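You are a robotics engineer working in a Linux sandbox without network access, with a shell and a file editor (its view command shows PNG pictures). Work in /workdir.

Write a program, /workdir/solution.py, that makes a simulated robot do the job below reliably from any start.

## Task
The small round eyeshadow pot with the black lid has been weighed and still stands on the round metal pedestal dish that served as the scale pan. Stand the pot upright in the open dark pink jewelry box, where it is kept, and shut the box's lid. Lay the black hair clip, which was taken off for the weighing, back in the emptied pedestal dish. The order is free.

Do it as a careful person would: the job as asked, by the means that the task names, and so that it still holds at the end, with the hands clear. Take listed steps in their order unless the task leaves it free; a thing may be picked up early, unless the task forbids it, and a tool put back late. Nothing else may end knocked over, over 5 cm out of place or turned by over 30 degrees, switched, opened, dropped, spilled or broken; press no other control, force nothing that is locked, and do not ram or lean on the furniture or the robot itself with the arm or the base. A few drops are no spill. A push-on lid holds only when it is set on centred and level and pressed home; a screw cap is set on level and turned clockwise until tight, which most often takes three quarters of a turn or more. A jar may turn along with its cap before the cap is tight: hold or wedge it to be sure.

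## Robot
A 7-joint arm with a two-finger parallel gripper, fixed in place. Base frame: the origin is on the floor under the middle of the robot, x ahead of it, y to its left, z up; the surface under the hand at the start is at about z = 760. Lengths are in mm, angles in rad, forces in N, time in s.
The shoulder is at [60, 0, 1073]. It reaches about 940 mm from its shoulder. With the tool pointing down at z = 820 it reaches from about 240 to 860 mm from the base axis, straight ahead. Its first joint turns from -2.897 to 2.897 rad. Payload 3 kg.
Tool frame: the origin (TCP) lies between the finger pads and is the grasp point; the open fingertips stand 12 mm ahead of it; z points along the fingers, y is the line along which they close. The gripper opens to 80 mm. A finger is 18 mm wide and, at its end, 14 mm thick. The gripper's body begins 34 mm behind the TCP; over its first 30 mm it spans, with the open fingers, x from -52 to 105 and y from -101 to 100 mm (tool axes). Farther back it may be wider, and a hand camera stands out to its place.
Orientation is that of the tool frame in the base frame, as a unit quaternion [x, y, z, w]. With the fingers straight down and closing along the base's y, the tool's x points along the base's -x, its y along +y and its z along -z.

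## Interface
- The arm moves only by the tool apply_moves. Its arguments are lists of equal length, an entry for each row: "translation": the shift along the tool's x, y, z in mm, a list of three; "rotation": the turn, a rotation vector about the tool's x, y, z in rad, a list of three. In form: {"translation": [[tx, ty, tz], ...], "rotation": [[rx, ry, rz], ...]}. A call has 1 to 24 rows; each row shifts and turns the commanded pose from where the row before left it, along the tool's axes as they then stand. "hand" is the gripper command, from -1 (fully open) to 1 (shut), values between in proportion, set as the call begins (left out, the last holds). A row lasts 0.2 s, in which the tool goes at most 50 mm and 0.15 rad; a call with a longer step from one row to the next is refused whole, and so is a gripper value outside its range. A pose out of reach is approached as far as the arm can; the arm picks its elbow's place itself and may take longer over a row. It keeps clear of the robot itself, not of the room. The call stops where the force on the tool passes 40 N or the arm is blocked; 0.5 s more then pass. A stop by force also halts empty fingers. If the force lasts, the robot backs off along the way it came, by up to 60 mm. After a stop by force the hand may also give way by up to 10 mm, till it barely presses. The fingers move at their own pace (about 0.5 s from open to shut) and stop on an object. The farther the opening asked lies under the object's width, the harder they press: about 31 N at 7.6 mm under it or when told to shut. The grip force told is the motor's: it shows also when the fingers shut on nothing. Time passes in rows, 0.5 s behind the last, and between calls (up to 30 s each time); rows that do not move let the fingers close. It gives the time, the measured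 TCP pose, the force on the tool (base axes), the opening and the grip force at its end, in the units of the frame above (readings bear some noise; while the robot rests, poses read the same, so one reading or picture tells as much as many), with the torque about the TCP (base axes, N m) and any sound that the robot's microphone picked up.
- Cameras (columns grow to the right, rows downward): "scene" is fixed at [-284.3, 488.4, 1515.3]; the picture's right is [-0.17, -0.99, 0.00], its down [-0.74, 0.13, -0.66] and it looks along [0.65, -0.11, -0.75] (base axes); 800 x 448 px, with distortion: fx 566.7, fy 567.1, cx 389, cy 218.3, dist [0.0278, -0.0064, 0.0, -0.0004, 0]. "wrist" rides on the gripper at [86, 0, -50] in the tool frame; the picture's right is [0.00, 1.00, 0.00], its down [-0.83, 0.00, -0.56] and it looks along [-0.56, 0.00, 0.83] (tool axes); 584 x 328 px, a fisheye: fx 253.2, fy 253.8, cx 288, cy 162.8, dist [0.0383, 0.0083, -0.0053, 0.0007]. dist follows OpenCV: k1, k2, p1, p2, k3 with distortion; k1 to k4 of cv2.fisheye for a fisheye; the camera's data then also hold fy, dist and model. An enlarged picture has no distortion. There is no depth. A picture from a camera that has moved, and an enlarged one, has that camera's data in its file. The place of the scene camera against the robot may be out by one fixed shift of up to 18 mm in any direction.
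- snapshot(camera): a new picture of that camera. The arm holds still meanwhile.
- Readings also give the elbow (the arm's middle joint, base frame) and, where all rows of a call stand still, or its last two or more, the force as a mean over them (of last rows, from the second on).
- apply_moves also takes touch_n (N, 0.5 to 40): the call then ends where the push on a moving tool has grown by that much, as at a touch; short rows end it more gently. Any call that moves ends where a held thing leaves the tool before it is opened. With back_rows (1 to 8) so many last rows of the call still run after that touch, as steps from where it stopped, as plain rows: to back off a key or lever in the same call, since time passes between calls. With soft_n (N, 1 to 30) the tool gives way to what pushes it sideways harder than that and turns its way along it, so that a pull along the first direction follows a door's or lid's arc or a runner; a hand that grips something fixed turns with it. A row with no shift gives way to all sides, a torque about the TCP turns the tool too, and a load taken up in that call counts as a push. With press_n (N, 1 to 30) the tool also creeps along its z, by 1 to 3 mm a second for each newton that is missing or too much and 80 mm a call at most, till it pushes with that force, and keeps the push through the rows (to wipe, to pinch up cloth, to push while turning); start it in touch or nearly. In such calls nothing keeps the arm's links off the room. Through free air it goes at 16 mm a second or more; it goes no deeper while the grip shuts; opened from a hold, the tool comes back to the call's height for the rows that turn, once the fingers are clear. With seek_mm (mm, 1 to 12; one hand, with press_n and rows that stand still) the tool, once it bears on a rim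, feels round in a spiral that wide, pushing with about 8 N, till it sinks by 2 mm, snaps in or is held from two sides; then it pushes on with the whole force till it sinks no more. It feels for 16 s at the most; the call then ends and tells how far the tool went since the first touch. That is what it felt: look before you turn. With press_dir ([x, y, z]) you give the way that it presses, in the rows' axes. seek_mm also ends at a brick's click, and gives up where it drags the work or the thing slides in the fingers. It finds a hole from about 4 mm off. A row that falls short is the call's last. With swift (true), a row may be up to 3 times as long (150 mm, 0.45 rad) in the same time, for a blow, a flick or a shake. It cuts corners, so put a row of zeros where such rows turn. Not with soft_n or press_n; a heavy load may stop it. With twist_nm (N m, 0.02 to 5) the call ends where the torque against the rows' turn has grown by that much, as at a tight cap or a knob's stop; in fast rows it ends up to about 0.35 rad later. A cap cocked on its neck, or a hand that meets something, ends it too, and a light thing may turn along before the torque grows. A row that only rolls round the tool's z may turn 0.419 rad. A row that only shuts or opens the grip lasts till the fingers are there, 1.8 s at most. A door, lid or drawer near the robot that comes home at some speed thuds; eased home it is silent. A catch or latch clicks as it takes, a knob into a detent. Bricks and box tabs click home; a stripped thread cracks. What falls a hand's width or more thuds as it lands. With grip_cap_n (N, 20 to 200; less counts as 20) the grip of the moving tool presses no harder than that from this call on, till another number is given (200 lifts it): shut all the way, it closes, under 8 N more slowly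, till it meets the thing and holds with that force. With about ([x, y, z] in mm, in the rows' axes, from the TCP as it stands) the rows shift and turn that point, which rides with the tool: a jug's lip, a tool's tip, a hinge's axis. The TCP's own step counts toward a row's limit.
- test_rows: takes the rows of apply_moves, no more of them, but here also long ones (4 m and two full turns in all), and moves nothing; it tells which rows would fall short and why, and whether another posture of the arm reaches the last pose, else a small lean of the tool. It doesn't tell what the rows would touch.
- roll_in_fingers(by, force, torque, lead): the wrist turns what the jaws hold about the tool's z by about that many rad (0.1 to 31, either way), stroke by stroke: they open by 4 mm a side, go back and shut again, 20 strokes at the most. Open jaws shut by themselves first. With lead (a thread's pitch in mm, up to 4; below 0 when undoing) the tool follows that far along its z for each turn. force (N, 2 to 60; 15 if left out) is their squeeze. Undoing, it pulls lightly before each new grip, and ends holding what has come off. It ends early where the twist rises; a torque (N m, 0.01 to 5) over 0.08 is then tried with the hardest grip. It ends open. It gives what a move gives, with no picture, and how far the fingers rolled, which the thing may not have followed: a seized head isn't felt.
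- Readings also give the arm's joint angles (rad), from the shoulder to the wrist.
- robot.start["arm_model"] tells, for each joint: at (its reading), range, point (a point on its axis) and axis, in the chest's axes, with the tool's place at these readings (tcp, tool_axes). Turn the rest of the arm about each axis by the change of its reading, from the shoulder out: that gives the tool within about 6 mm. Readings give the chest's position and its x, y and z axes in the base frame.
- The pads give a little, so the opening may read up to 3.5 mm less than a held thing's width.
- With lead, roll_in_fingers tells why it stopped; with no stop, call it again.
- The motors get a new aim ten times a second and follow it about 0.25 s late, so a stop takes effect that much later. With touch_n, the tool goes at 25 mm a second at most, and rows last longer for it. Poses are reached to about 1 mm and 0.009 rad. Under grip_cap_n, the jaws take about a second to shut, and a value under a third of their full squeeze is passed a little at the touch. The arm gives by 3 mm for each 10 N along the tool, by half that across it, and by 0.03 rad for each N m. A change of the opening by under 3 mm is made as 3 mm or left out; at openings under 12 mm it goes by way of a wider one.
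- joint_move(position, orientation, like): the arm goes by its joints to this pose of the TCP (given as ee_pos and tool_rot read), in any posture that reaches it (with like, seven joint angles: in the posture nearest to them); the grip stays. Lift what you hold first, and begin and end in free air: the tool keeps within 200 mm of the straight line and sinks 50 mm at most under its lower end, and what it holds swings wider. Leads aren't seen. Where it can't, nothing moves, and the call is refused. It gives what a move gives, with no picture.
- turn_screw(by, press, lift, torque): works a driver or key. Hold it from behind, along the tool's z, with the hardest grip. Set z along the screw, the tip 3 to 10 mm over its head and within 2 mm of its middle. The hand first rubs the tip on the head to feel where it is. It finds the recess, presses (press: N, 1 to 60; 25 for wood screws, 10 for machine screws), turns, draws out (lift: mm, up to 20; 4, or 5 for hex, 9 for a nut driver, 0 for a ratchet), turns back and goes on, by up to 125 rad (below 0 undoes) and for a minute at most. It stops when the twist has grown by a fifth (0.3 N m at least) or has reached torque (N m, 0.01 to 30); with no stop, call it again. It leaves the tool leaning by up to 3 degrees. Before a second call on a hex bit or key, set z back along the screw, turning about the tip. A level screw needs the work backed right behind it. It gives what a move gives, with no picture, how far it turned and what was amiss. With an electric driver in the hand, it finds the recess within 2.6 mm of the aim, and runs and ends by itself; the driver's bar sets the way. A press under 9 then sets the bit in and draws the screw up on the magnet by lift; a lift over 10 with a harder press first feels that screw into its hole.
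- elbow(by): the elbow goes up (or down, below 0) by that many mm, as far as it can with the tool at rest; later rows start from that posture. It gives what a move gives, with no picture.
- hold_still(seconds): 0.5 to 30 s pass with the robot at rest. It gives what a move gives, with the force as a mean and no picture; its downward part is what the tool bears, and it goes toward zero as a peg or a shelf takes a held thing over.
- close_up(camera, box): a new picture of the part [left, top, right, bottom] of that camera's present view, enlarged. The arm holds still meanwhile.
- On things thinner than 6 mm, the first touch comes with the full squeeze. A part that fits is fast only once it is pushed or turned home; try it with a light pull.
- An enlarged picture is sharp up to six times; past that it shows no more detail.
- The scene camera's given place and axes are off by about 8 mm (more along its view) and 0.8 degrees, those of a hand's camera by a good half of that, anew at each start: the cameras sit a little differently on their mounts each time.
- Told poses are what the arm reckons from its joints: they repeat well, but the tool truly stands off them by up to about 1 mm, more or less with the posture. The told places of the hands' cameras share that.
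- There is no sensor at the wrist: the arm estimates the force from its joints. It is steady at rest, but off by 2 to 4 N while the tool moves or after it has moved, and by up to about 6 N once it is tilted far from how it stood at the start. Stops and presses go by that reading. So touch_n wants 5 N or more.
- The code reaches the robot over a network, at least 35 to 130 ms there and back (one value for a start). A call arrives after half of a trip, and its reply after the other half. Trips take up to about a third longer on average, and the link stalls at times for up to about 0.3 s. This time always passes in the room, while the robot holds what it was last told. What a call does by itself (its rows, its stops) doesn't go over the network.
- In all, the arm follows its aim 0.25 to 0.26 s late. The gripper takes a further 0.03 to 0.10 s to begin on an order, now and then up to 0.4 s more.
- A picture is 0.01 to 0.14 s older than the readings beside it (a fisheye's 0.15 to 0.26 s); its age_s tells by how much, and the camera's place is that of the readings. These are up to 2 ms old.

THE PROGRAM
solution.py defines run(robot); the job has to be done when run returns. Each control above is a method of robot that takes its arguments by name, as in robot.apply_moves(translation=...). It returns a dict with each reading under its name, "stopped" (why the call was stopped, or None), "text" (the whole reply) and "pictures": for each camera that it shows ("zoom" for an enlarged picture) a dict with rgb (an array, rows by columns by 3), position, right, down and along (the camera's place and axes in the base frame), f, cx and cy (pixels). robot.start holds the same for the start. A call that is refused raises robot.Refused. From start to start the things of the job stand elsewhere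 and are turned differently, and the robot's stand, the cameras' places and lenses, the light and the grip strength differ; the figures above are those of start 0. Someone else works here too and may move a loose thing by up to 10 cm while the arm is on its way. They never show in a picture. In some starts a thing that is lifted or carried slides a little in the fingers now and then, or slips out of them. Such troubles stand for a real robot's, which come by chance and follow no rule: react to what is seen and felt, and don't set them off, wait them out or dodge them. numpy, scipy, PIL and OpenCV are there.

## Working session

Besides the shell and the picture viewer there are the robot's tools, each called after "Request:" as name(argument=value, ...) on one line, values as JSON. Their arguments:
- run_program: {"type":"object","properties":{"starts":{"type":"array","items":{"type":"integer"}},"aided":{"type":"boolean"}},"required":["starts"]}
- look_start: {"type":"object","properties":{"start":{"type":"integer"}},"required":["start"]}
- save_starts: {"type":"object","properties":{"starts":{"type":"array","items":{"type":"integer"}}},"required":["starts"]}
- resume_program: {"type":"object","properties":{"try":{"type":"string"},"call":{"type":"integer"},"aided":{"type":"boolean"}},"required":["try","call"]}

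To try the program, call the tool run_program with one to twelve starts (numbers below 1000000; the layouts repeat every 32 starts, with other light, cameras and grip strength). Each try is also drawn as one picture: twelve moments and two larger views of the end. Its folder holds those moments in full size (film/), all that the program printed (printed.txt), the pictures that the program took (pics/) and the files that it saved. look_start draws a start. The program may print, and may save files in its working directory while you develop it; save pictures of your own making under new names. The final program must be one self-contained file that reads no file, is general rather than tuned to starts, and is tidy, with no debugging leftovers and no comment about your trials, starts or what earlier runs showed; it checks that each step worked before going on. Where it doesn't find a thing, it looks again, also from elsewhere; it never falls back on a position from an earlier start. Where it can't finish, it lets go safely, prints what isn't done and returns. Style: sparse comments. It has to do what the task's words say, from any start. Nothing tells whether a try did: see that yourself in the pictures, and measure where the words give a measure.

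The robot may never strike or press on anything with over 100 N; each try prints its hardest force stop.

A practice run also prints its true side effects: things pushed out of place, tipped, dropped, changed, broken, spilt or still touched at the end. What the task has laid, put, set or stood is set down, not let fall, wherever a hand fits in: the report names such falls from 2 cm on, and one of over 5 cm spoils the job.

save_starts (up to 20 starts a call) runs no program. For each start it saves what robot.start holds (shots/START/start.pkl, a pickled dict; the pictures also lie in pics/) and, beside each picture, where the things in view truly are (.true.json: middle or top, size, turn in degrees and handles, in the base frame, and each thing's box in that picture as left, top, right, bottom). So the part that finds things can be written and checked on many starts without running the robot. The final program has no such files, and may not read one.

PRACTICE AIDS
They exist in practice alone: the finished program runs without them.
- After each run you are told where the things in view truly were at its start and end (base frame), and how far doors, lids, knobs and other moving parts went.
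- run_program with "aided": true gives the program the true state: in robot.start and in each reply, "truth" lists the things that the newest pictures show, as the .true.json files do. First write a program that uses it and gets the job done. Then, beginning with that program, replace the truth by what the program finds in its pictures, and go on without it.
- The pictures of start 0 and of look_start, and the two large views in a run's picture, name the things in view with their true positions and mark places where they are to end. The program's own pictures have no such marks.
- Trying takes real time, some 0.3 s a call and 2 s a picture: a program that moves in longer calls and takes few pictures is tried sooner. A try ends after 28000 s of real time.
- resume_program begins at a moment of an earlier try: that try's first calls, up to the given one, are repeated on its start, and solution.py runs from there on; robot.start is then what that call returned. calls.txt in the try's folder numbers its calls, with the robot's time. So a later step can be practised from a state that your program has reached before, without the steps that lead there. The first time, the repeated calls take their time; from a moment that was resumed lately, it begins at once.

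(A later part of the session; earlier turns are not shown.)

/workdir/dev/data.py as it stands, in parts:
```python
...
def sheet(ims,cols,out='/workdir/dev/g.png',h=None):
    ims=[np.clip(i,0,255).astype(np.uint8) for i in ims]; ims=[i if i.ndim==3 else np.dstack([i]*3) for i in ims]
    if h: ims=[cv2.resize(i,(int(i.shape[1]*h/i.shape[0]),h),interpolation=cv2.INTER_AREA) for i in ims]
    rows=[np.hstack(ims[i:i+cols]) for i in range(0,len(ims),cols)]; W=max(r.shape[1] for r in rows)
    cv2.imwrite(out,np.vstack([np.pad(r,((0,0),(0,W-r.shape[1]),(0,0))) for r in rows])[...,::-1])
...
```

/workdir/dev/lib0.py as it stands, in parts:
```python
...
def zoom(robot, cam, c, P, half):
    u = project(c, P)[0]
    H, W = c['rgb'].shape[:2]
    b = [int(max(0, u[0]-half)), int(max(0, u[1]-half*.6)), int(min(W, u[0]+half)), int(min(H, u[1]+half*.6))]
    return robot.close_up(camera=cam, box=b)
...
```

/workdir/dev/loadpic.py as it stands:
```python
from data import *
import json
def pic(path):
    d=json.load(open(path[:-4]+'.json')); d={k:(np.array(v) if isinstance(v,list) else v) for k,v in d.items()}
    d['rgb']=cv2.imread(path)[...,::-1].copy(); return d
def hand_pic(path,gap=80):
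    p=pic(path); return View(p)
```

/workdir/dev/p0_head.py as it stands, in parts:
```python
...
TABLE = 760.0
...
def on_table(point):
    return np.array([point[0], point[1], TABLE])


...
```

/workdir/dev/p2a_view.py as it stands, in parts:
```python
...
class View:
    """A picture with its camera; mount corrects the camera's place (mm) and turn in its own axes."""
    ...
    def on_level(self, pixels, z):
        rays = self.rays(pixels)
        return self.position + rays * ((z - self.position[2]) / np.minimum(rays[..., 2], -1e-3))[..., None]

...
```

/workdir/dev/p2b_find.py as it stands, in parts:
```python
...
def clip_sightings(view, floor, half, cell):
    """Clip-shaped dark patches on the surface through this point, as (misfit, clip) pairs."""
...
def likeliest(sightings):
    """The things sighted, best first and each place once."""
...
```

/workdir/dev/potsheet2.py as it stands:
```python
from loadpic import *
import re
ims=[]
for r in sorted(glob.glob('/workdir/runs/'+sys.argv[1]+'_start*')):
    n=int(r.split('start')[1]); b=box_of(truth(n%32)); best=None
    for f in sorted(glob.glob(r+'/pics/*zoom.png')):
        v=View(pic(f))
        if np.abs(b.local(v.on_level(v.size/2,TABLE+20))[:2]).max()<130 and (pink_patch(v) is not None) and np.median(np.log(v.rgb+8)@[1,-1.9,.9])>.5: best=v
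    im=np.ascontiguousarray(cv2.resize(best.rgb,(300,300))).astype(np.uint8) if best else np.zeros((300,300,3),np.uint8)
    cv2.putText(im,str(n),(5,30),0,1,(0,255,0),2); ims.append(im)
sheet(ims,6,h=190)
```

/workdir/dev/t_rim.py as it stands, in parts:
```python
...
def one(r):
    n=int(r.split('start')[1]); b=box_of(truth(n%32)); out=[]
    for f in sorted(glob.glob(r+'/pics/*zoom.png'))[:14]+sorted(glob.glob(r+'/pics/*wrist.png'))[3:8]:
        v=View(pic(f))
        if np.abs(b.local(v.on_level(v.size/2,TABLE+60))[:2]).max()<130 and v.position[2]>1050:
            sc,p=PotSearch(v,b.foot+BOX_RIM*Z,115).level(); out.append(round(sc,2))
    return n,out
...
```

Request:
run_program(starts=[348,349,350,351,352,353,354,355,356,357,358,359])

```text
start 348: the program ran to its end; ended at 142 s after 72 calls; force stops 0; side effects: none; picture: runs/069_start348/film.png
truly, at the start (base frame, mm): eyeshadow pot middle [458.0, 376.0, 844.0], turned -45.0 degrees; case top [200.0, 654.0, 765.0], turned -99.0 degrees; jewelry box lid middle [286.0, 640.0, 910.0], turned to 100.0 degrees (shut 0.0, open 100.0); hair clip middle [270.0, 450.0, 764.0], turned 64.0 degrees; clip stand top [458.0, 376.0, 834.0], turned -45.0 degrees; eyeshadow pot lid middle [458.0, 376.0, 854.0], turned -45.0 degrees; pedestal dish middle [458.0, 376.0, 807.0], turned -45.0 degrees; black hair clip arm middle [270.0, 450.0, 766.0], turned to -0.0 degrees (shut 0.0, open 24.0)
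truly, at the end (base frame, mm): jewelry box lid middle [200.0, 654.0, 854.0], turned to -0.0 degrees (shut 0.0, open 100.0); hair clip middle [457.0, 374.0, 838.0], turned 48.0 degrees; clip stand top [458.0, 376.0, 834.0], turned -45.0 degrees; black hair clip arm middle [456.0, 374.0, 840.0], turned to -0.0 degrees (shut 0.0, open 24.0); pedestal dish middle [458.0, 376.0, 807.0], turned -45.0 degrees; mirror head middle [774.0, 539.0, 1088.0], turned to -0.0 degrees (shut 0.0, open 180.0); bangle middle [522.0, 624.0, 765.0], turned -45.0 degrees; mirror light knob middle [730.0, 489.0, 790.0], turned to 0.0 degrees (shut 0.0, open 120.0); paper tissue middle [766.0, 389.0, 762.0], its own corners [[679.0, 394.0, 762.0], [723.0, 311.0, 760.0], [856.0, 381.0, 760.0], [808.0, 468.0, 760.0]], 100% lying open; makeup mirror middle [774.0, 539.0, 929.0], turned -45.0 degrees; swatch card middle [760.0, 251.0, 760.0], turned -39.0 degrees
truly, parts that move: jewelry box lid turns from 0 (shut) to 100 (open) degrees: 100 at the start, -0 to 100 on the way, -0 at the end; black hair clip arm turns from 0 (shut) to 24 (open) degrees: -0 at the start, -0 to -0 on the way, -0 at the end; mirror light knob turns from 0 (shut) to 120 (open) degrees: 0 at the start, 0 to 0 on the way, 0 at the end; palette lid turns from 0 (shut) to 135 (open) degrees: -0 at the start, -0 to -0 on the way, -0 at the end; mirror head turns from 0 (shut) to 180 (open) degrees: -0 at the start, -0 to -0 on the way, -0 at the end

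start 349: the program ran to its end; ended at 157 s after 74 calls; force stops 0; side effects: none; picture: runs/069_start349/film.png
truly, at the start (base frame, mm): eyeshadow pot middle [492.0, 413.0, 844.0], turned -45.0 degrees; jewelry box lid middle [22.0, 751.0, 910.0], turned to 100.0 degrees (shut 0.0, open 100.0); hair clip middle [323.0, 349.0, 764.0], turned 149.0 degrees; clip stand top [492.0, 413.0, 834.0], turned -45.0 degrees; eyeshadow pot lid middle [492.0, 413.0, 854.0], turned -45.0 degrees; black hair clip arm middle [323.0, 349.0, 766.0], turned to -0.0 degrees (shut 0.0, open 24.0); pedestal dish middle [492.0, 413.0, 807.0], turned -45.0 degrees
truly, at the end (base frame, mm): jewelry box lid middle [100.0, 790.0, 854.0], turned to -0.0 degrees (shut 0.0, open 100.0); hair clip middle [493.0, 412.0, 838.0], turned 134.0 degrees; clip stand top [492.0, 413.0, 834.0], turned -45.0 degrees; black hair clip arm middle [493.0, 412.0, 840.0], turned to -0.0 degrees (shut 0.0, open 24.0); pedestal dish middle [492.0, 413.0, 807.0], turned -45.0 degrees; mirror light knob middle [730.0, 560.0, 790.0], turned to 0.0 degrees (shut 0.0, open 120.0); bangle middle [556.0, 661.0, 765.0], turned -45.0 degrees; paper tissue middle [766.0, 460.0, 762.0], its own corners [[679.0, 465.0, 762.0], [723.0, 382.0, 760.0], [856.0, 452.0, 760.0], [807.0, 539.0, 760.0]], 100% lying open; swatch card middle [760.0, 322.0, 760.0], turned -39.0 degrees; makeup mirror middle [773.0, 610.0, 929.0], turned -45.0 degrees
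truly, parts that move: jewelry box lid turns from 0 (shut) to 100 (open) degrees: 100 at the start, -0 to 100 on the way, -0 at the end; black hair clip arm turns from 0 (shut) to 24 (open) degrees: -0 at the start, -0 to -0 on the way, -0 at the end; mirror head turns from 0 (shut) to 180 (open) degrees: -0 at the start, -0 to -0 on the way, -0 at the end; mirror light knob turns from 0 (shut) to 120 (open) degrees: 0 at the start, 0 to 0 on the way, 0 at the end

start 350: the program ran to its end; ended at 206 s after 109 calls; force stops 0; side effects: none; picture: runs/069_start350/film.png
truly, at the start (base frame, mm): eyeshadow pot middle [607.0, 90.0, 844.0], turned -90.0 degrees; case top [559.0, 598.0, 765.0], turned -142.0 degrees; jewelry box lid middle [613.0, 530.0, 910.0], turned to 100.0 degrees (shut 0.0, open 100.0); hair clip middle [533.0, 331.0, 764.0], turned -58.0 degrees; clip stand top [607.0, 90.0, 834.0], turned -90.0 degrees; eyeshadow pot lid middle [607.0, 90.0, 854.0], turned -90.0 degrees
truly, at the end (base frame, mm): jewelry box lid middle [559.0, 598.0, 854.0], turned to -0.0 degrees (shut 0.0, open 100.0); hair clip middle [604.0, 92.0, 838.0], turned -43.0 degrees; clip stand top [607.0, 90.0, 834.0], turned -90.0 degrees; black hair clip arm middle [604.0, 92.0, 840.0], turned to -0.0 degrees (shut 0.0, open 24.0); pedestal dish middle [607.0, 90.0, 807.0], turned -90.0 degrees; bangle middle [827.0, 220.0, 765.0], turned -90.0 degrees; mirror head middle [978.0, -66.0, 1088.0], turned to -0.0 degrees (shut 0.0, open 180.0)
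truly, parts that move: jewelry box lid turns from 0 (shut) to 100 (open) degrees: 100 at the start, -0 to 100 on the way, -0 at the end; black hair clip arm turns from 0 (shut) to 24 (open) degrees: -0 at the start, -0 to -0 on the way, -0 at the end; mirror head turns from 0 (shut) to 180 (open) degrees: -0 at the start, -0 to -0 on the way, -0 at the end; mirror light knob turns from 0 (shut) to 120 (open) degrees: 0 at the start, 0 to 0 on the way, 0 at the end
stow_pot: the thing slipped out of the fingers
lay_clip: the clip is not where it was

start 351: the program ran to its end; ended at 143 s after 74 calls; force stops 0; side effects: none; picture: runs/069_start351/film.png
truly, at the start (base frame, mm): eyeshadow pot middle [479.0, 426.0, 844.0], turned -45.0 degrees; jewelry box lid middle [199.0, 812.0, 910.0], turned to 100.0 degrees (shut 0.0, open 100.0); hair clip middle [400.0, 537.0, 764.0], turned -57.0 degrees; clip stand top [479.0, 426.0, 834.0], turned -45.0 degrees
truly, at the end (base frame, mm): jewelry box lid middle [250.0, 741.0, 854.0], turned to -0.0 degrees (shut 0.0, open 100.0); hair clip middle [478.0, 426.0, 838.0], turned -42.0 degrees; clip stand top [479.0, 426.0, 834.0], turned -45.0 degrees; black hair clip arm middle [478.0, 426.0, 840.0], turned to -0.0 degrees (shut 0.0, open 24.0); pedestal dish middle [479.0, 426.0, 807.0], turned -45.0 degrees; mirror head middle [774.0, 610.0, 1088.0], turned to -0.0 degrees (shut 0.0, open 180.0); bangle middle [543.0, 673.0, 765.0], turned -45.0 degrees; mirror light knob middle [730.0, 559.0, 790.0], turned to 0.0 degrees (shut 0.0, open 120.0); paper tissue middle [766.0, 460.0, 762.0], its own corners [[679.0, 464.0, 762.0], [723.0, 382.0, 760.0], [856.0, 452.0, 760.0],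 [808.0, 539.0, 760.0]], 100% lying open; swatch card middle [760.0, 322.0, 760.0], turned -39.0 degrees; makeup mirror middle [774.0, 610.0, 929.0], turned -45.0 degrees
truly, parts that move: jewelry box lid turns from 0 (shut) to 100 (open) degrees: 100 at the start, 0 to 100 on the way, -0 at the end; black hair clip arm turns from 0 (shut) to 24 (open) degrees: -0 at the start, -0 to -0 on the way, -0 at the end; mirror head turns from 0 (shut) to 180 (open) degrees: -0 at the start, -0 to -0 on the way, -0 at the end; mirror light knob turns from 0 (shut) to 120 (open) degrees: 0 at the start, 0 to 0 on the way, 0 at the end; gold hair clip arm turns from 0 (shut) to 24 (open) degrees: -0 at the start, -0 to -0 on the way, -0 at the end; palette lid turns from 0 (shut) to 135 (open) degrees: -0 at the start, -0 to -0 on the way, -0 at the end

start 352: the program ran to its end; ended at 141 s after 74 calls; force stops 0; side effects: none; picture: runs/069_start352/film.png
truly, at the start (base frame, mm): eyeshadow pot middle [426.0, 408.0, 844.0], turned -45.0 degrees; case top [195.0, 546.0, 765.0], turned 68.0 degrees; jewelry box lid middle [115.0, 578.0, 910.0], turned to 100.0 degrees (shut 0.0, open 100.0); hair clip middle [319.0, 291.0, 764.0], turned -162.0 degrees; clip stand top [426.0, 408.0, 834.0], turned -45.0 degrees; eyeshadow pot lid middle [426.0, 408.0, 854.0], turned -45.0 degrees; jewelry box middle [198.0, 545.0, 802.0], turned 68.0 degrees; pedestal dish middle [426.0, 408.0, 807.0], turned -45.0 degrees
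truly, at the end (base frame, mm): jewelry box lid middle [195.0, 546.0, 854.0], turned to -0.0 degrees (shut 0.0, open 100.0); hair clip middle [424.0, 408.0, 838.0], turned -163.0 degrees; clip stand top [426.0, 408.0, 834.0], turned -45.0 degrees; black hair clip arm middle [424.0, 408.0, 840.0], turned to -0.0 degrees (shut 0.0, open 24.0); pedestal dish middle [426.0, 408.0, 807.0], turned -45.0 degrees; mirror head middle [703.0, 610.0, 1088.0], turned to -0.0 degrees (shut 0.0, open 180.0); jewelry box middle [198.0, 545.0, 802.0], turned 68.0 degrees; bangle middle [490.0, 656.0, 765.0], turned -45.0 degrees; mirror light knob middle [660.0, 560.0, 790.0], turned to 0.0 degrees (shut 0.0, open 120.0); paper tissue middle [696.0, 460.0, 762.0], its own corners [[608.0, 465.0, 762.0], [652.0, 382.0, 760.0], [785.0, 452.0, 760.0], [737.0, 539.0, 760.0]], 100% lying open; swatch card middle [689.0, 322.0, 760.0], turned -39.0 degrees; makeup mirror middle [703.0, 610.0, 929.0], turned -45.0 degrees
truly, parts that move: jewelry box lid turns from 0 (shut) to 100 (open) degrees: 100 at the start, -0 to 100 on the way, -0 at the end; black hair clip arm turns from 0 (shut) to 24 (open) degrees: -0 at the start, -0 to -0 on the way, -0 at the end; mirror head turns from 0 (shut) to 180 (open) degrees: -0 at the start, -0 to -0 on the way, -0 at the end; mirror light knob turns from 0 (shut) to 120 (open) degrees: 0 at the start, 0 to 0 on the way, 0 at the end; palette lid turns from 0 (shut) to 135 (open) degrees: -0 at the start, -0 to -0 on the way, -0 at the end

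start 353: the program ran to its end; ended at 148 s after 75 calls; force stops 0; side effects: none; picture: runs/069_start353/film.png
truly, at the start (base frame, mm): eyeshadow pot middle [441.0, 426.0, 844.0], turned -45.0 degrees; case top [97.0, 718.0, 765.0], turned -42.0 degrees; jewelry box lid middle [155.0, 782.0, 910.0], turned to 100.0 degrees (shut 0.0, open 100.0); hair clip middle [421.0, 562.0, 764.0], turned -117.0 degrees; clip stand top [441.0, 426.0, 834.0], turned -45.0 degrees; jewelry box middle [95.0, 715.0, 802.0], turned -42.0 degrees; eyeshadow pot lid middle [441.0, 426.0, 854.0], turned -45.0 degrees
truly, at the end (base frame, mm): jewelry box lid middle [97.0, 718.0, 854.0], turned to -0.0 degrees (shut 0.0, open 100.0); hair clip middle [441.0, 426.0, 838.0], turned -177.0 degrees; clip stand top [441.0, 426.0, 834.0], turned -45.0 degrees; black hair clip arm middle [441.0, 426.0, 840.0], turned to -0.0 degrees (shut 0.0, open 24.0); pedestal dish middle [441.0, 426.0, 807.0], turned -45.0 degrees; bangle middle [504.0, 674.0, 765.0], turned -45.0 degrees; mirror head middle [809.0, 574.0, 1088.0], turned to -0.0 degrees (shut 0.0, open 180.0); mirror light knob middle [766.0, 524.0, 790.0], turned to 0.0 degrees (shut 0.0, open 120.0)
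truly, parts that move: jewelry box lid turns from 0 (shut) to 100 (open) degrees: 100 at the start, -0 to 100 on the way, -0 at the end; black hair clip arm turns from 0 (shut) to 24 (open) degrees: -0 at the start, -0 to -0 on the way, -0 at the end; mirror head turns from 0 (shut) to 180 (open) degrees: -0 at the start, -0 to -0 on the way, -0 at the end; mirror light knob turns from 0 (shut) to 120 (open) degrees: 0 at the start, 0 to 0 on the way, 0 at the end; gold hair clip arm turns from 0 (shut) to 24 (open) degrees: -0 at the start, -0 to -0 on the way, -0 at the end

start 354: the program ran to its end; ended at 209 s after 97 calls; force stops 0; side effects: none; picture: runs/069_start354/film.png
truly, at the start (base frame, mm): eyeshadow pot middle [540.0, -55.0, 844.0], turned -90.0 degrees; case top [515.0, 352.0, 765.0], turned 118.0 degrees; jewelry box lid middle [438.0, 311.0, 910.0], turned to 100.0 degrees (shut 0.0, open 100.0); hair clip middle [427.0, -77.0, 764.0], turned 147.0 degrees; clip stand top [540.0, -55.0, 834.0], turned -90.0 degrees; eyeshadow pot lid middle [540.0, -55.0, 854.0], turned -90.0 degrees; pedestal dish middle [540.0, -55.0, 807.0], turned -90.0 degrees; mirror head middle [878.0, -166.0, 1088.0], turned to -0.0 degrees (shut 0.0, open 180.0); black hair clip arm middle [427.0, -77.0, 766.0], turned to -0.0 degrees (shut 0.0, open 24.0)
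truly, at the end (base frame, mm): jewelry box lid middle [515.0, 352.0, 854.0], turned to -0.0 degrees (shut 0.0, open 100.0); hair clip middle [541.0, -56.0, 838.0], turned 112.0 degrees; clip stand top [540.0, -55.0, 834.0], turned -90.0 degrees; black hair clip arm middle [541.0, -56.0, 840.0], turned to -0.0 degrees (shut 0.0, open 24.0); pedestal dish middle [540.0, -55.0, 807.0], turned -90.0 degrees; mirror head middle [878.0, -166.0, 1088.0], turned to -0.0 degrees (shut 0.0, open 180.0); bangle middle [760.0, 75.0, 765.0], turned -90.0 degrees; mirror light knob middle [812.0, -171.0, 790.0], turned to 0.0 degrees (shut 0.0, open 120.0); paper tissue middle [767.0, -267.0, 762.0], its own corners [[709.0, -202.0, 762.0], [681.0, -291.0, 760.0], [824.0, -336.0, 760.0], [852.0, -240.0, 760.0]], 100% lying open; makeup mirror middle [878.0, -166.0, 929.0], turned -90.0 degrees; swatch card middle [665.0, -360.0, 760.0], turned -84.0 degrees
truly, parts that move: jewelry box lid turns from 0 (shut) to 100 (open) degrees: 100 at the start, -0 to 100 on the way, -0 at the end; mirror head turns from 0 (shut) to 180 (open) degrees: -0 at the start, -0 to -0 on the way, -0 at the end; black hair clip arm turns from 0 (shut) to 24 (open) degrees: -0 at the start, -0 to -0 on the way, -0 at the end; mirror light knob turns from 0 (shut) to 120 (open) degrees: 0 at the start, 0 to 0 on the way, 0 at the end; palette lid turns from 0 (shut) to 135 (open) degrees: -0 at the start, -0 to -0 on the way, -0 at the end
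lay_clip: the fingers did not get hold of the thing

start 355: the program ran to its end; ended at 138 s after 76 calls; force stops 0; side effects: none; picture: runs/069_start355/film.png
truly, at the start (base frame, mm): eyeshadow pot middle [496.0, 409.0, 844.0], turned -45.0 degrees; case top [359.0, 513.0, 765.0], turned -141.0 degrees; jewelry box lid middle [413.0, 446.0, 910.0], turned to 100.0 degrees (shut 0.0, open 100.0); hair clip middle [129.0, 544.0, 764.0], turned 4.0 degrees; clip stand top [496.0, 409.0, 834.0], turned -45.0 degrees; eyeshadow pot lid middle [496.0, 409.0, 854.0], turned -45.0 degrees; pedestal dish middle [496.0, 409.0, 807.0], turned -45.0 degrees; jewelry box middle [357.0, 515.0, 802.0], turned -141.0 degrees
truly, at the end (base frame, mm): jewelry box lid middle [358.0, 513.0, 854.0], turned to -0.0 degrees (shut 0.0, open 100.0); hair clip middle [494.0, 409.0, 838.0], turned 4.0 degrees; clip stand top [496.0, 409.0, 834.0], turned -45.0 degrees; black hair clip arm middle [494.0, 409.0, 840.0], turned to -0.0 degrees (shut 0.0, open 24.0); pedestal dish middle [496.0, 409.0, 807.0], turned -45.0 degrees; jewelry box middle [357.0, 515.0, 802.0], turned -141.0 degrees; mirror head middle [774.0, 610.0, 1088.0], turned to -0.0 degrees (shut 0.0, open 180.0); bangle middle [559.0, 657.0, 765.0], turned -45.0 degrees; mirror light knob middle [730.0, 559.0, 790.0], turned to 0.0 degrees (shut 0.0, open 120.0); paper tissue middle [766.0, 460.0, 762.0], its own corners [[679.0, 464.0, 762.0], [723.0, 382.0, 760.0], [856.0, 452.0, 760.0], [808.0, 539.0, 760.0]], 100% lying open; swatch card middle [760.0, 322.0, 760.0], turned -39.0 degrees; makeup mirror middle [774.0, 610.0, 929.0], turned -45.0 degrees
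truly, parts that move: jewelry box lid turns from 0 (shut) to 100 (open) degrees: 100 at the start, -0 to 100 on the way, -0 at the end; black hair clip arm turns from 0 (shut) to 24 (open) degrees: -0 at the start, -0 to -0 on the way, -0 at the end; mirror head turns from 0 (shut) to 180 (open) degrees: -0 at the start, -0 to -0 on the way, -0 at the end; mirror light knob turns from 0 (shut) to 120 (open) degrees: 0 at the start, 0 to 0 on the way, 0 at the end; palette lid turns from 0 (shut) to 135 (open) degrees: -0 at the start, -0 to -0 on the way, -0 at the end

start 356: the program ran to its end; ended at 145 s after 73 calls; force stops 0; side effects: none; picture: runs/069_start356/film.png
truly, at the start (base frame, mm): eyeshadow pot middle [445.0, 431.0, 844.0], turned -45.0 degrees; case top [197.0, 700.0, 765.0], turned -139.0 degrees; jewelry box lid middle [254.0, 635.0, 910.0], turned to 100.0 degrees (shut 0.0, open 100.0); hair clip middle [413.0, 280.0, 764.0], turned -41.0 degrees; clip stand top [445.0, 431.0, 834.0], turned -45.0 degrees
truly, at the end (base frame, mm): case top [197.0, 700.0, 765.0], turned -139.0 degrees; jewelry box lid middle [196.0, 700.0, 854.0], turned to -0.0 degrees (shut 0.0, open 100.0); hair clip middle [443.0, 430.0, 838.0], turned -6.0 degrees; clip stand top [445.0, 431.0, 834.0], turned -45.0 degrees; black hair clip arm middle [443.0, 430.0, 840.0], turned to -0.0 degrees (shut 0.0, open 24.0); pedestal dish middle [445.0, 431.0, 807.0], turned -45.0 degrees; mirror head middle [774.0, 539.0, 1088.0], turned to -0.0 degrees (shut 0.0, open 180.0); bangle middle [508.0, 678.0, 765.0], turned -45.0 degrees; mirror light knob middle [730.0, 489.0, 790.0], turned to 0.0 degrees (shut 0.0, open 120.0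); makeup mirror middle [774.0, 539.0, 929.0], turned -45.0 degrees; paper tissue middle [766.0, 389.0, 762.0], its own corners [[679.0, 394.0, 762.0], [723.0, 311.0, 760.0], [856.0, 381.0, 760.0], [808.0, 468.0, 760.0]], 100% lying open; jewelry box middle [195.0, 702.0, 802.0], turned -139.0 degrees
truly, parts that move: jewelry box lid turns from 0 (shut) to 100 (open) degrees: 100 at the start, -0 to 100 on the way, -0 at the end; black hair clip arm turns from 0 (shut) to 24 (open) degrees: -0 at the start, -0 to -0 on the way, -0 at the end; mirror head turns from 0 (shut) to 180 (open) degrees: -0 at the start, -0 to -0 on the way, -0 at the end; mirror light knob turns from 0 (shut) to 120 (open) degrees: 0 at the start, 0 to 0 on the way, 0 at the end; gold hair clip arm turns from 0 (shut) to 24 (open) degrees: -0 at the start, -0 to -0 on the way, -0 at the end; palette lid turns from 0 (shut) to 135 (open) degrees: -0 at the start, -0 to -0 on the way, -0 at the end

start 357: the program ran to its end; ended at 168 s after 87 calls; force stops 0; side effects: none; picture: runs/069_start357/film.png
truly, at the start (base frame, mm): eyeshadow pot middle [360.0, 417.0, 844.0], turned -45.0 degrees; case top [104.0, 603.0, 765.0], turned 37.0 degrees; jewelry box lid middle [51.0, 672.0, 910.0], turned to 100.0 degrees (shut 0.0, open 100.0); hair clip middle [326.0, 272.0, 764.0], turned 8.0 degrees; clip stand top [360.0, 417.0, 834.0], turned -45.0 degrees; jewelry box middle [106.0, 601.0, 802.0], turned 37.0 degrees
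truly, at the end (base frame, mm): jewelry box lid middle [104.0, 603.0, 854.0], turned to -0.0 degrees (shut 0.0, open 100.0); hair clip middle [362.0, 419.0, 838.0], turned -49.0 degrees; clip stand top [360.0, 417.0, 834.0], turned -45.0 degrees; black hair clip arm middle [362.0, 419.0, 840.0], turned to -0.0 degrees (shut 0.0, open 24.0); pedestal dish middle [360.0, 417.0, 807.0], turned -45.0 degrees; bangle middle [424.0, 665.0, 765.0], turned -45.0 degrees; jewelry box middle [105.0, 601.0, 802.0], turned 37.0 degrees; mirror head middle [738.0, 575.0, 1088.0], turned to -0.0 degrees (shut 0.0, open 180.0); mirror light knob middle [695.0, 524.0, 790.0], turned to 0.0 degrees (shut 0.0, open 120.0)
truly, parts that move: jewelry box lid turns from 0 (shut) to 100 (open) degrees: 100 at the start, -0 to 100 on the way, -0 at the end; black hair clip arm turns from 0 (shut) to 24 (open) degrees: -0 at the start, -0 to -0 on the way, -0 at the end; mirror head turns from 0 (shut) to 180 (open) degrees: -0 at the start, -0 to -0 on the way, -0 at the end; mirror light knob turns from 0 (shut) to 120 (open) degrees: 0 at the start, 0 to 0 on the way, 0 at the end
lay_clip: the fingers did not get hold of the thing

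start 358: the program ran to its end; ended at 196 s after 99 calls; force stops 0; side effects: none; picture: runs/069_start358/film.png
truly, at the start (base frame, mm): eyeshadow pot middle [415.0, 472.0, 844.0], turned -45.0 degrees; case top [51.0, 639.0, 765.0], turned 179.0 degrees; jewelry box lid middle [50.0, 552.0, 910.0], turned to 100.0 degrees (shut 0.0, open 100.0); hair clip middle [315.0, 529.0, 764.0], turned 22.0 degrees; clip stand top [415.0, 472.0, 834.0], turned -45.0 degrees; jewelry box middle [51.0, 642.0, 802.0], turned 179.0 degrees
truly, at the end (base frame, mm): jewelry box lid middle [51.0, 639.0, 854.0], turned to -0.0 degrees (shut 0.0, open 100.0); hair clip middle [415.0, 472.0, 838.0], turned 13.0 degrees; clip stand top [415.0, 472.0, 834.0], turned -45.0 degrees; black hair clip arm middle [415.0, 472.0, 840.0], turned to -0.0 degrees (shut 0.0, open 24.0); pedestal dish middle [415.0, 472.0, 807.0], turned -45.0 degrees; mirror head middle [738.0, 575.0, 1088.0], turned to -0.0 degrees (shut 0.0, open 180.0); bangle middle [478.0, 719.0, 765.0], turned -45.0 degrees; mirror light knob middle [695.0, 524.0, 790.0], turned to 0.0 degrees (shut 0.0, open 120.0); makeup mirror middle [738.0, 575.0, 929.0], turned -45.0 degrees; paper tissue middle [731.0, 425.0, 762.0], its own corners [[644.0, 429.0, 762.0], [687.0, 347.0, 760.0], [820.0, 417.0, 760.0], [772.0, 504.0, 760.0]], 100% lying open
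truly, parts that move: jewelry box lid turns from 0 (shut) to 100 (open) degrees: 100 at the start, -0 to 100 on the way, -0 at the end; black hair clip arm turns from 0 (shut) to 24 (open) degrees: -0 at the start, -0 to -0 on the way, -0 at the end; mirror head turns from 0 (shut) to 180 (open) degrees: -0 at the start, -0 to -0 on the way, -0 at the end; mirror light knob turns from 0 (shut) to 120 (open) degrees: 0 at the start, 0 to 0 on the way, 0 at the end; gold hair clip arm turns from 0 (shut) to 24 (open) degrees: -0 at the start, -0 to -0 on the way, -0 at the end
lay_clip: the fingers did not get hold of the thing

start 359: the program ran to its end; ended at 141 s after 75 calls; force stops 0; side effects: none; picture: runs/069_start359/film.png
truly, at the start (base frame, mm): eyeshadow pot middle [413.0, 421.0, 844.0], turned -45.0 degrees; case top [181.0, 723.0, 765.0], turned 7.0 degrees; jewelry box lid middle [170.0, 809.0, 910.0], turned to 100.0 degrees (shut 0.0, open 100.0); hair clip middle [385.0, 547.0, 764.0], turned -78.0 degrees; clip stand top [413.0, 421.0, 834.0], turned -45.0 degrees; eyeshadow pot lid middle [413.0, 421.0, 854.0], turned -45.0 degrees; pedestal dish middle [413.0, 421.0, 807.0], turned -45.0 degrees; black hair clip arm middle [385.0, 547.0, 766.0], turned to -0.0 degrees (shut 0.0, open 24.0)
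truly, at the end (base frame, mm): case top [181.0, 723.0, 765.0], turned 7.0 degrees; jewelry box lid middle [181.0, 722.0, 854.0], turned to -0.0 degrees (shut 0.0, open 100.0); hair clip middle [414.0, 422.0, 838.0], turned -8.0 degrees; clip stand top [414.0, 421.0, 834.0], turned -45.0 degrees; black hair clip arm middle [414.0, 422.0, 840.0], turned to -0.0 degrees (shut 0.0, open 24.0); pedestal dish middle [414.0, 421.0, 807.0], turned -45.0 degrees; mirror head middle [738.0, 575.0, 1088.0], turned to -0.0 degrees (shut 0.0, open 180.0); bangle middle [477.0, 668.0, 765.0], turned -45.0 degrees; mirror light knob middle [695.0, 524.0, 790.0], turned to 0.0 degrees (shut 0.0, open 120.0); paper tissue middle [731.0, 425.0, 762.0], its own corners [[644.0, 429.0, 762.0], [687.0, 347.0, 760.0], [820.0, 417.0, 760.0], [772.0, 504.0, 760.0]], 100% lying open; makeup mirror middle [738.0, 575.0, 929.0], turned -45.0 degrees; swatch card middle [724.0, 287.0, 760.0], turned -39.0 degrees
truly, parts that move: jewelry box lid turns from 0 (shut) to 100 (open) degrees: 100 at the start, -0 to 100 on the way, -0 at the end; black hair clip arm turns from 0 (shut) to 24 (open) degrees: -0 at the start, -0 to -0 on the way, -0 at the end; mirror head turns from 0 (shut) to 180 (open) degrees: -0 at the start, -0 to -0 on the way, -0 at the end; mirror light knob turns from 0 (shut) to 120 (open) degrees: 0 at the start, 0 to 0 on the way, 0 at the end; gold hair clip arm turns from 0 (shut) to 24 (open) degrees: -0 at the start, -0 to -0 on the way, -0 at the end; silver hair clip arm turns from 0 (shut) to 24 (open) degrees: -0 at the start, -0 to -0 on the way, -0 at the end
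```

```bash
cd /workdir/dev; sed -i 's/sheet(ims,6,h=190)/sheet(ims,4,h=380)/; s/(300,300))/(420,420))/; s/np.zeros((300,300,3)/np.zeros((420,420,3)/' potsheet2.py; python3 potsheet2.py 069
```

```text
(no output)
```

View /workdir/dev/g.png

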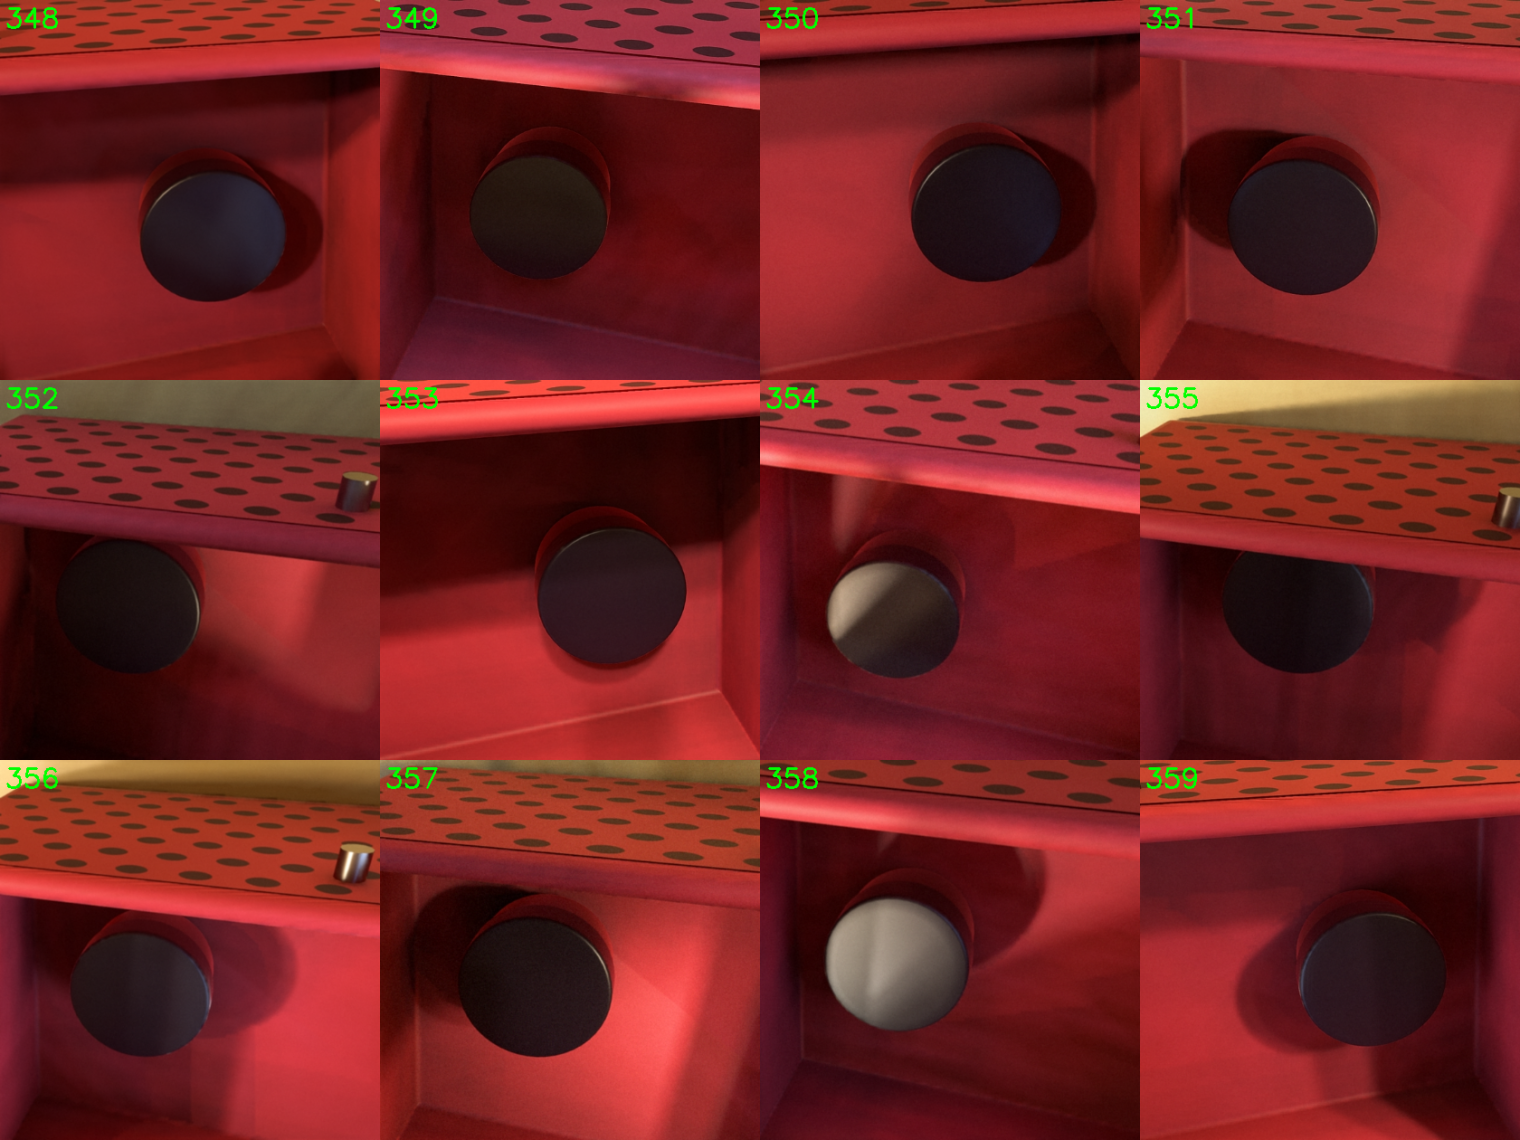

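```bash
cd /workdir/dev; cat > t_miss.py <<'E'
from loadpic import *
ims=[]
for n in (354,357,358,350):
    r=f'/workdir/runs/069_start{n}'
    fs=sorted(glob.glob(r+'/pics/*zoom.png')); row=[]
    for f in fs:
        v=View(pic(f)); c=v.on_level(v.size/2,TABLE+3.5)
        s=likeliest(clip_sightings(v,on_table(c),60,0.6))
        if s and np.median(np.log(v.rgb+8)@[1,-1.9,.9])<.5 and v.position[2]<1080:
            print(n,f[-12:],s[0].centre.round(1),round(np.degrees(s[0].yaw)),v.position.round())
            im=np.ascontiguousarray(cv2.resize(v.rgb,(300,300))).astype(np.uint8); cv2.putText(im,f'{n} {f[-12:-9]}',(5,30),0,1,(0,255,0),2); row.append(im)
    ims+=(row+[np.zeros((300,300,3),np.uint8)]*6)[:6]
sheet(ims,6,h=250)
E
python3 t_miss.py; for n in 354 357 358; do echo $n; sed -n '55,100p' ../runs/069_start$n/calls.txt | awk '{printf "%s:%s:%s ",$1,$2,substr($4,1,5)}'; echo; done
```

```text
354 080_zoom.png [427.3 -80.6 763.5] 147 [ 348. -108.  983.]
354 084_zoom.png [426.8 -80.1 763.5] 147 [342. -42. 910.]
354 104_zoom.png [443.1 -25.1 763.5] 142 [ 504. -112.  984.]
354 107_zoom.png [442.3 -25.7 763.5] 142 [417.  30. 944.]
357 069_zoom.png [324.3 273.9 763.5] 8 [374. 198. 983.]
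357 073_zoom.png [328.8 273.3 763.5] 8 [257. 218. 927.]
357 090_zoom.png [392.9 268.9 763.5] 7 [469. 212. 982.]
357 093_zoom.png [392.  269.4 763.5] 7 [466. 220. 928.]
358 109_zoom.png [310.9 524.6 763.5] 22 [217. 506. 890.]
350 095_zoom.png [534.4 329.  763.5] 122 [468. 274. 983.]
350 115_zoom.png [534.4 328.4 763.5] 122 [468. 275. 984.]
350 119_zoom.png [534.4 331.3 763.5] 122 [489. 404. 927.]
354
55:114.6:snaps 56:114.7:snaps 57:120.2:apply 58:120.3:close 59:125.9:apply 60:126.8:apply 61:126.9:snaps 62:130.5:apply 63:130.6:close 64:132.5:apply 65:135.4:apply 66:135.5:close 67:140.6:apply 68:143.8:apply 69:145.2:apply 70:146.6:apply 71:150.5:apply 72:152.5:apply 73:156.3:apply 74:162.6:joint 75:167.6:apply 76:167.8:close 77:172.0:apply 78:172.2:close 79:172.4:snaps 80:172.5:snaps 81:175.6:apply 82:175.7:close 83:177.4:apply 84:180.3:apply 85:180.5:close 86:185.5:apply 87:189.8:apply 88:191.2:apply 89:193.5:apply 90:197.0:apply 91:197.1:close 92:199.8:apply 93:203.1:apply 94:204.6:apply 95:206.4:apply 96:209.0:apply 97:209.2:close 
357
55:106.9:close 56:108.6:apply 57:112.1:apply 58:112.2:close 59:117.3:apply 60:120.2:apply 61:121.6:apply 62:123.0:apply 63:125.8:apply 64:127.8:apply 65:130.4:apply 66:130.5:close 67:134.7:apply 68:134.8:close 69:135.0:snaps 70:135.1:snaps 71:138.1:apply 72:138.2:close 73:139.5:apply 74:141.4:apply 75:141.5:close 76:146.6:apply 77:149.5:apply 78:150.9:apply 79:152.8:apply 80:156.2:apply 81:156.3:close 82:158.9:apply 83:162.1:apply 84:163.5:apply 85:165.3:apply 86:167.9:apply 87:168.0:close 
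358
55:114.1:apply 56:115.3:apply 57:115.4:snaps 58:115.7:snaps 59:119.5:apply 60:119.6:close 61:123.8:apply 62:123.9:close 63:126.5:apply 64:126.6:snaps 65:130.9:apply 66:131.0:close 67:132.6:apply 68:135.3:apply 69:135.4:close 70:140.2:apply 71:143.9:apply 72:145.3:apply 73:146.7:apply 74:149.5:apply 75:151.5:apply 76:154.1:apply 77:154.2:close 78:158.5:apply 79:158.6:close 80:158.8:snaps 81:158.9:snaps 82:161.8:apply 83:161.9:close 84:163.3:apply 85:169.1:apply 86:169.9:apply 87:170.0:close 88:175.1:apply 89:178.0:apply 90:179.3:apply 91:181.1:apply 92:184.6:apply 93:184.7:close 94:187.3:apply 95:190.7:apply 96:191.9:apply 97:193.7:apply 98:196.2:apply 99:196.3:close 
```

View /workdir/dev/g.png

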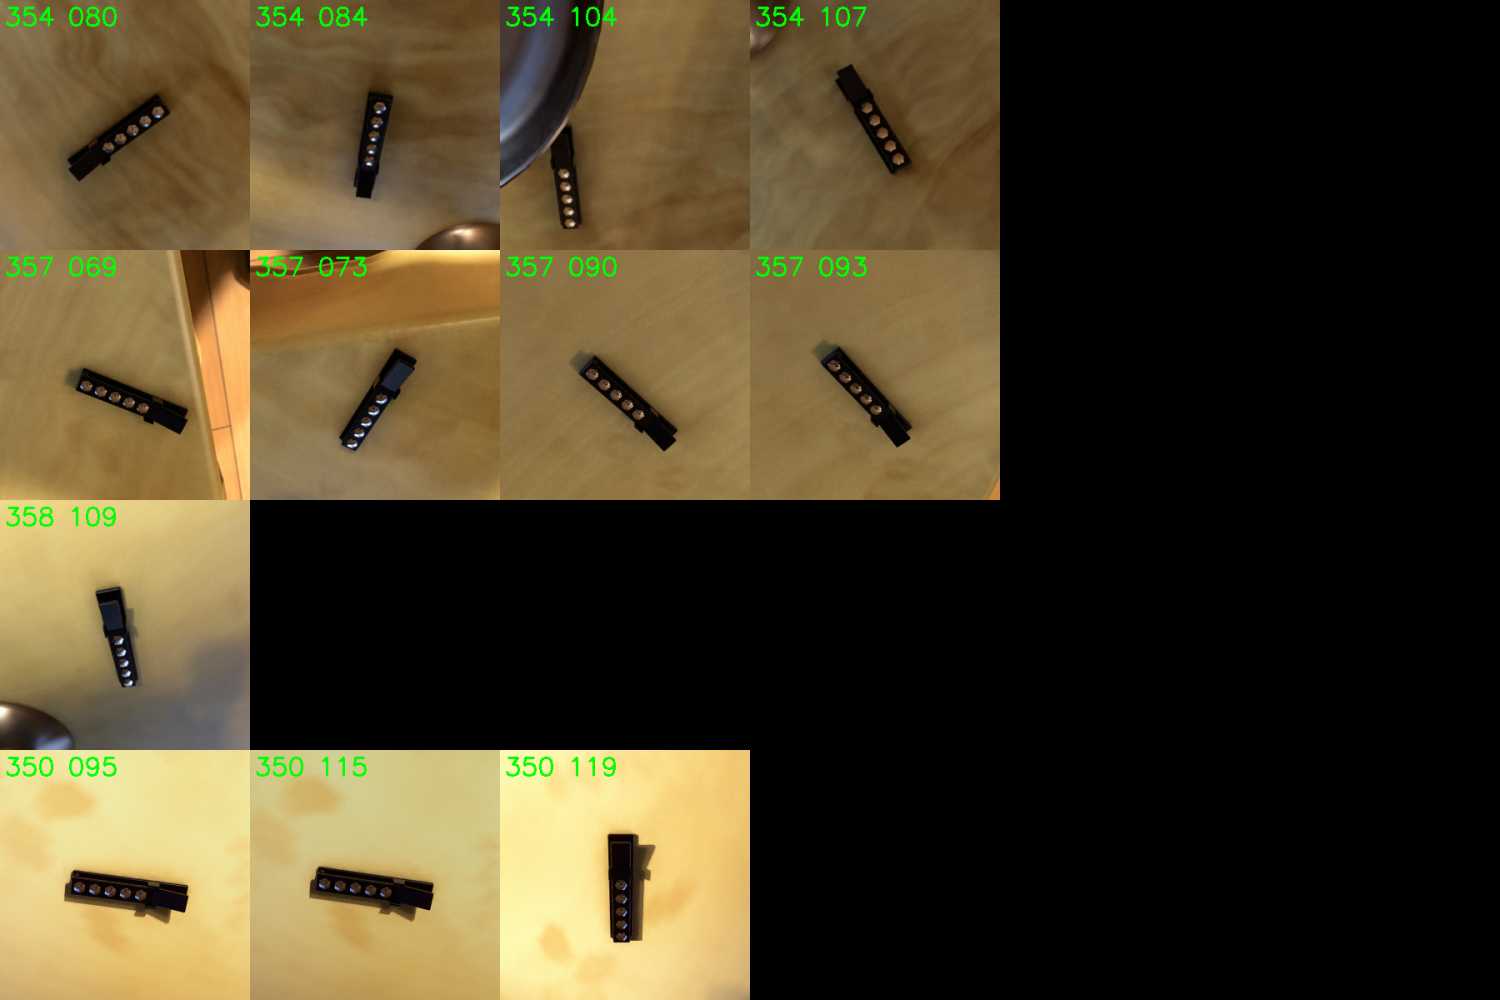

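```bash
cd /workdir/dev; cat > t_m358.py <<'E'
from loadpic import *
r='/workdir/runs/069_start358'; ims=[]
for f in sorted(glob.glob(r+'/pics/*zoom.png')):
    k=int(f[-12:-9])
    if 72<k<112:
        v=View(pic(f)); c=v.on_level(v.size/2,TABLE+3.5)
        s=likeliest(clip_sightings(v,on_table(c),60,0.6)); print(k,c.round(),v.position.round(),[(x.centre.round(1),round(np.degrees(x.yaw))) for x in s])
        im=np.ascontiguousarray(cv2.resize(v.rgb,(300,300))).astype(np.uint8); cv2.putText(im,str(k),(5,30),0,1,(0,255,0),2); ims.append(im)
sheet(ims,4,h=280)
E
python3 t_m358.py
cd /workdir; md5sum solution.py runs/069_start348/solution.py; grep -nE "open\(|pickle|truth|import |time\.|print\(" solution.py; grep -n "#" solution.py | grep -v -- "-----"
python3 - <<'E'
import ast,collections
src=open('/workdir/solution.py').read(); t=ast.parse(src)
used=collections.Counter([n.id for n in ast.walk(t) if isinstance(n,ast.Name) and isinstance(n.ctx,ast.Load)]+[n.attr for n in ast.walk(t) if isinstance(n,ast.Attribute) and isinstance(n.ctx,ast.Load)])
defs={n.name for n in ast.walk(t) if isinstance(n,(ast.FunctionDef,ast.ClassDef))}|{n.id for n in ast.walk(t) if isinstance(n,ast.Name) and isinstance(n.ctx,ast.Store)}|{n.attr for n in ast.walk(t) if isinstance(n,ast.Attribute) and isinstance(n.ctx,ast.Store)}
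print('unused',[d for d in defs if not used[d]])
E
```

```text
76 [-119.  554.  764.] [-132.  477.  984.] []
79 [157. 357. 764.] [143. 278. 983.] []
84 [451. 571. 764.] [320. 523. 983.] []
87 [453. 530. 764.] [449. 523. 952.] []
97 [417. 472. 764.] [ 348.  417. 1086.] []
100 [409. 471. 764.] [ 479.  417. 1086.] []
104 [352. 541. 764.] [429. 540. 984.] []
109 [300. 525. 764.] [217. 506. 890.] [(array([310.9, 524.6, 763.5]), 22)]
aee141db230eda7790ba19977ba3f8ff  solution.py
aee141db230eda7790ba19977ba3f8ff  runs/069_start348/solution.py
2:from contextlib import suppress
3:from dataclasses import dataclass, replace
4:from itertools import chain, product
6:import cv2
7:import numpy as np
8:from scipy import ndimage, optimize
9:from scipy.spatial.transform import Rotation
1485:                    print('Not done: the pot is upside down in the box, too deep to be taken again.')
1487:                    print('The pot fell into the box, too deep to be taken again.')
1574:                print(f'{step.__name__}: {trouble}')
1613:            print(f'Not done: {what}.')
11:# Sizes in mm; heights are above the table.
243:# Along the forearm, along the wrist's axis, radius.
248:# Turns of the first four joints that take the forearm away behind the mast.
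312:                    # With the last joint at its end, the elbow swings round instead.
963:# The grasp point stands this far above the pot's top, so that the fingers hold its lid.
1107:    # Pitched fingers pinch the clip with their lower corners.
1114:    # The fingertips go down till they touch the surface, so they are left out.
1142:# Turn about the robot, distance from it, and the camera's heading from straight outward.
1165:    # Moving
1178:                # What the hand's camera cannot see from here stays as it was seen before.
1209:            # Fingers that shut while they touch the dish would drag it along.
1237:    # Looking
1422:    # The steps; each tells whether its aim is met, and is called again if not.
1427:        # The dish is spotted first, since the arm may hide it once it is over the box.
unused ['__init__', '_', 'run', '__call__']
```

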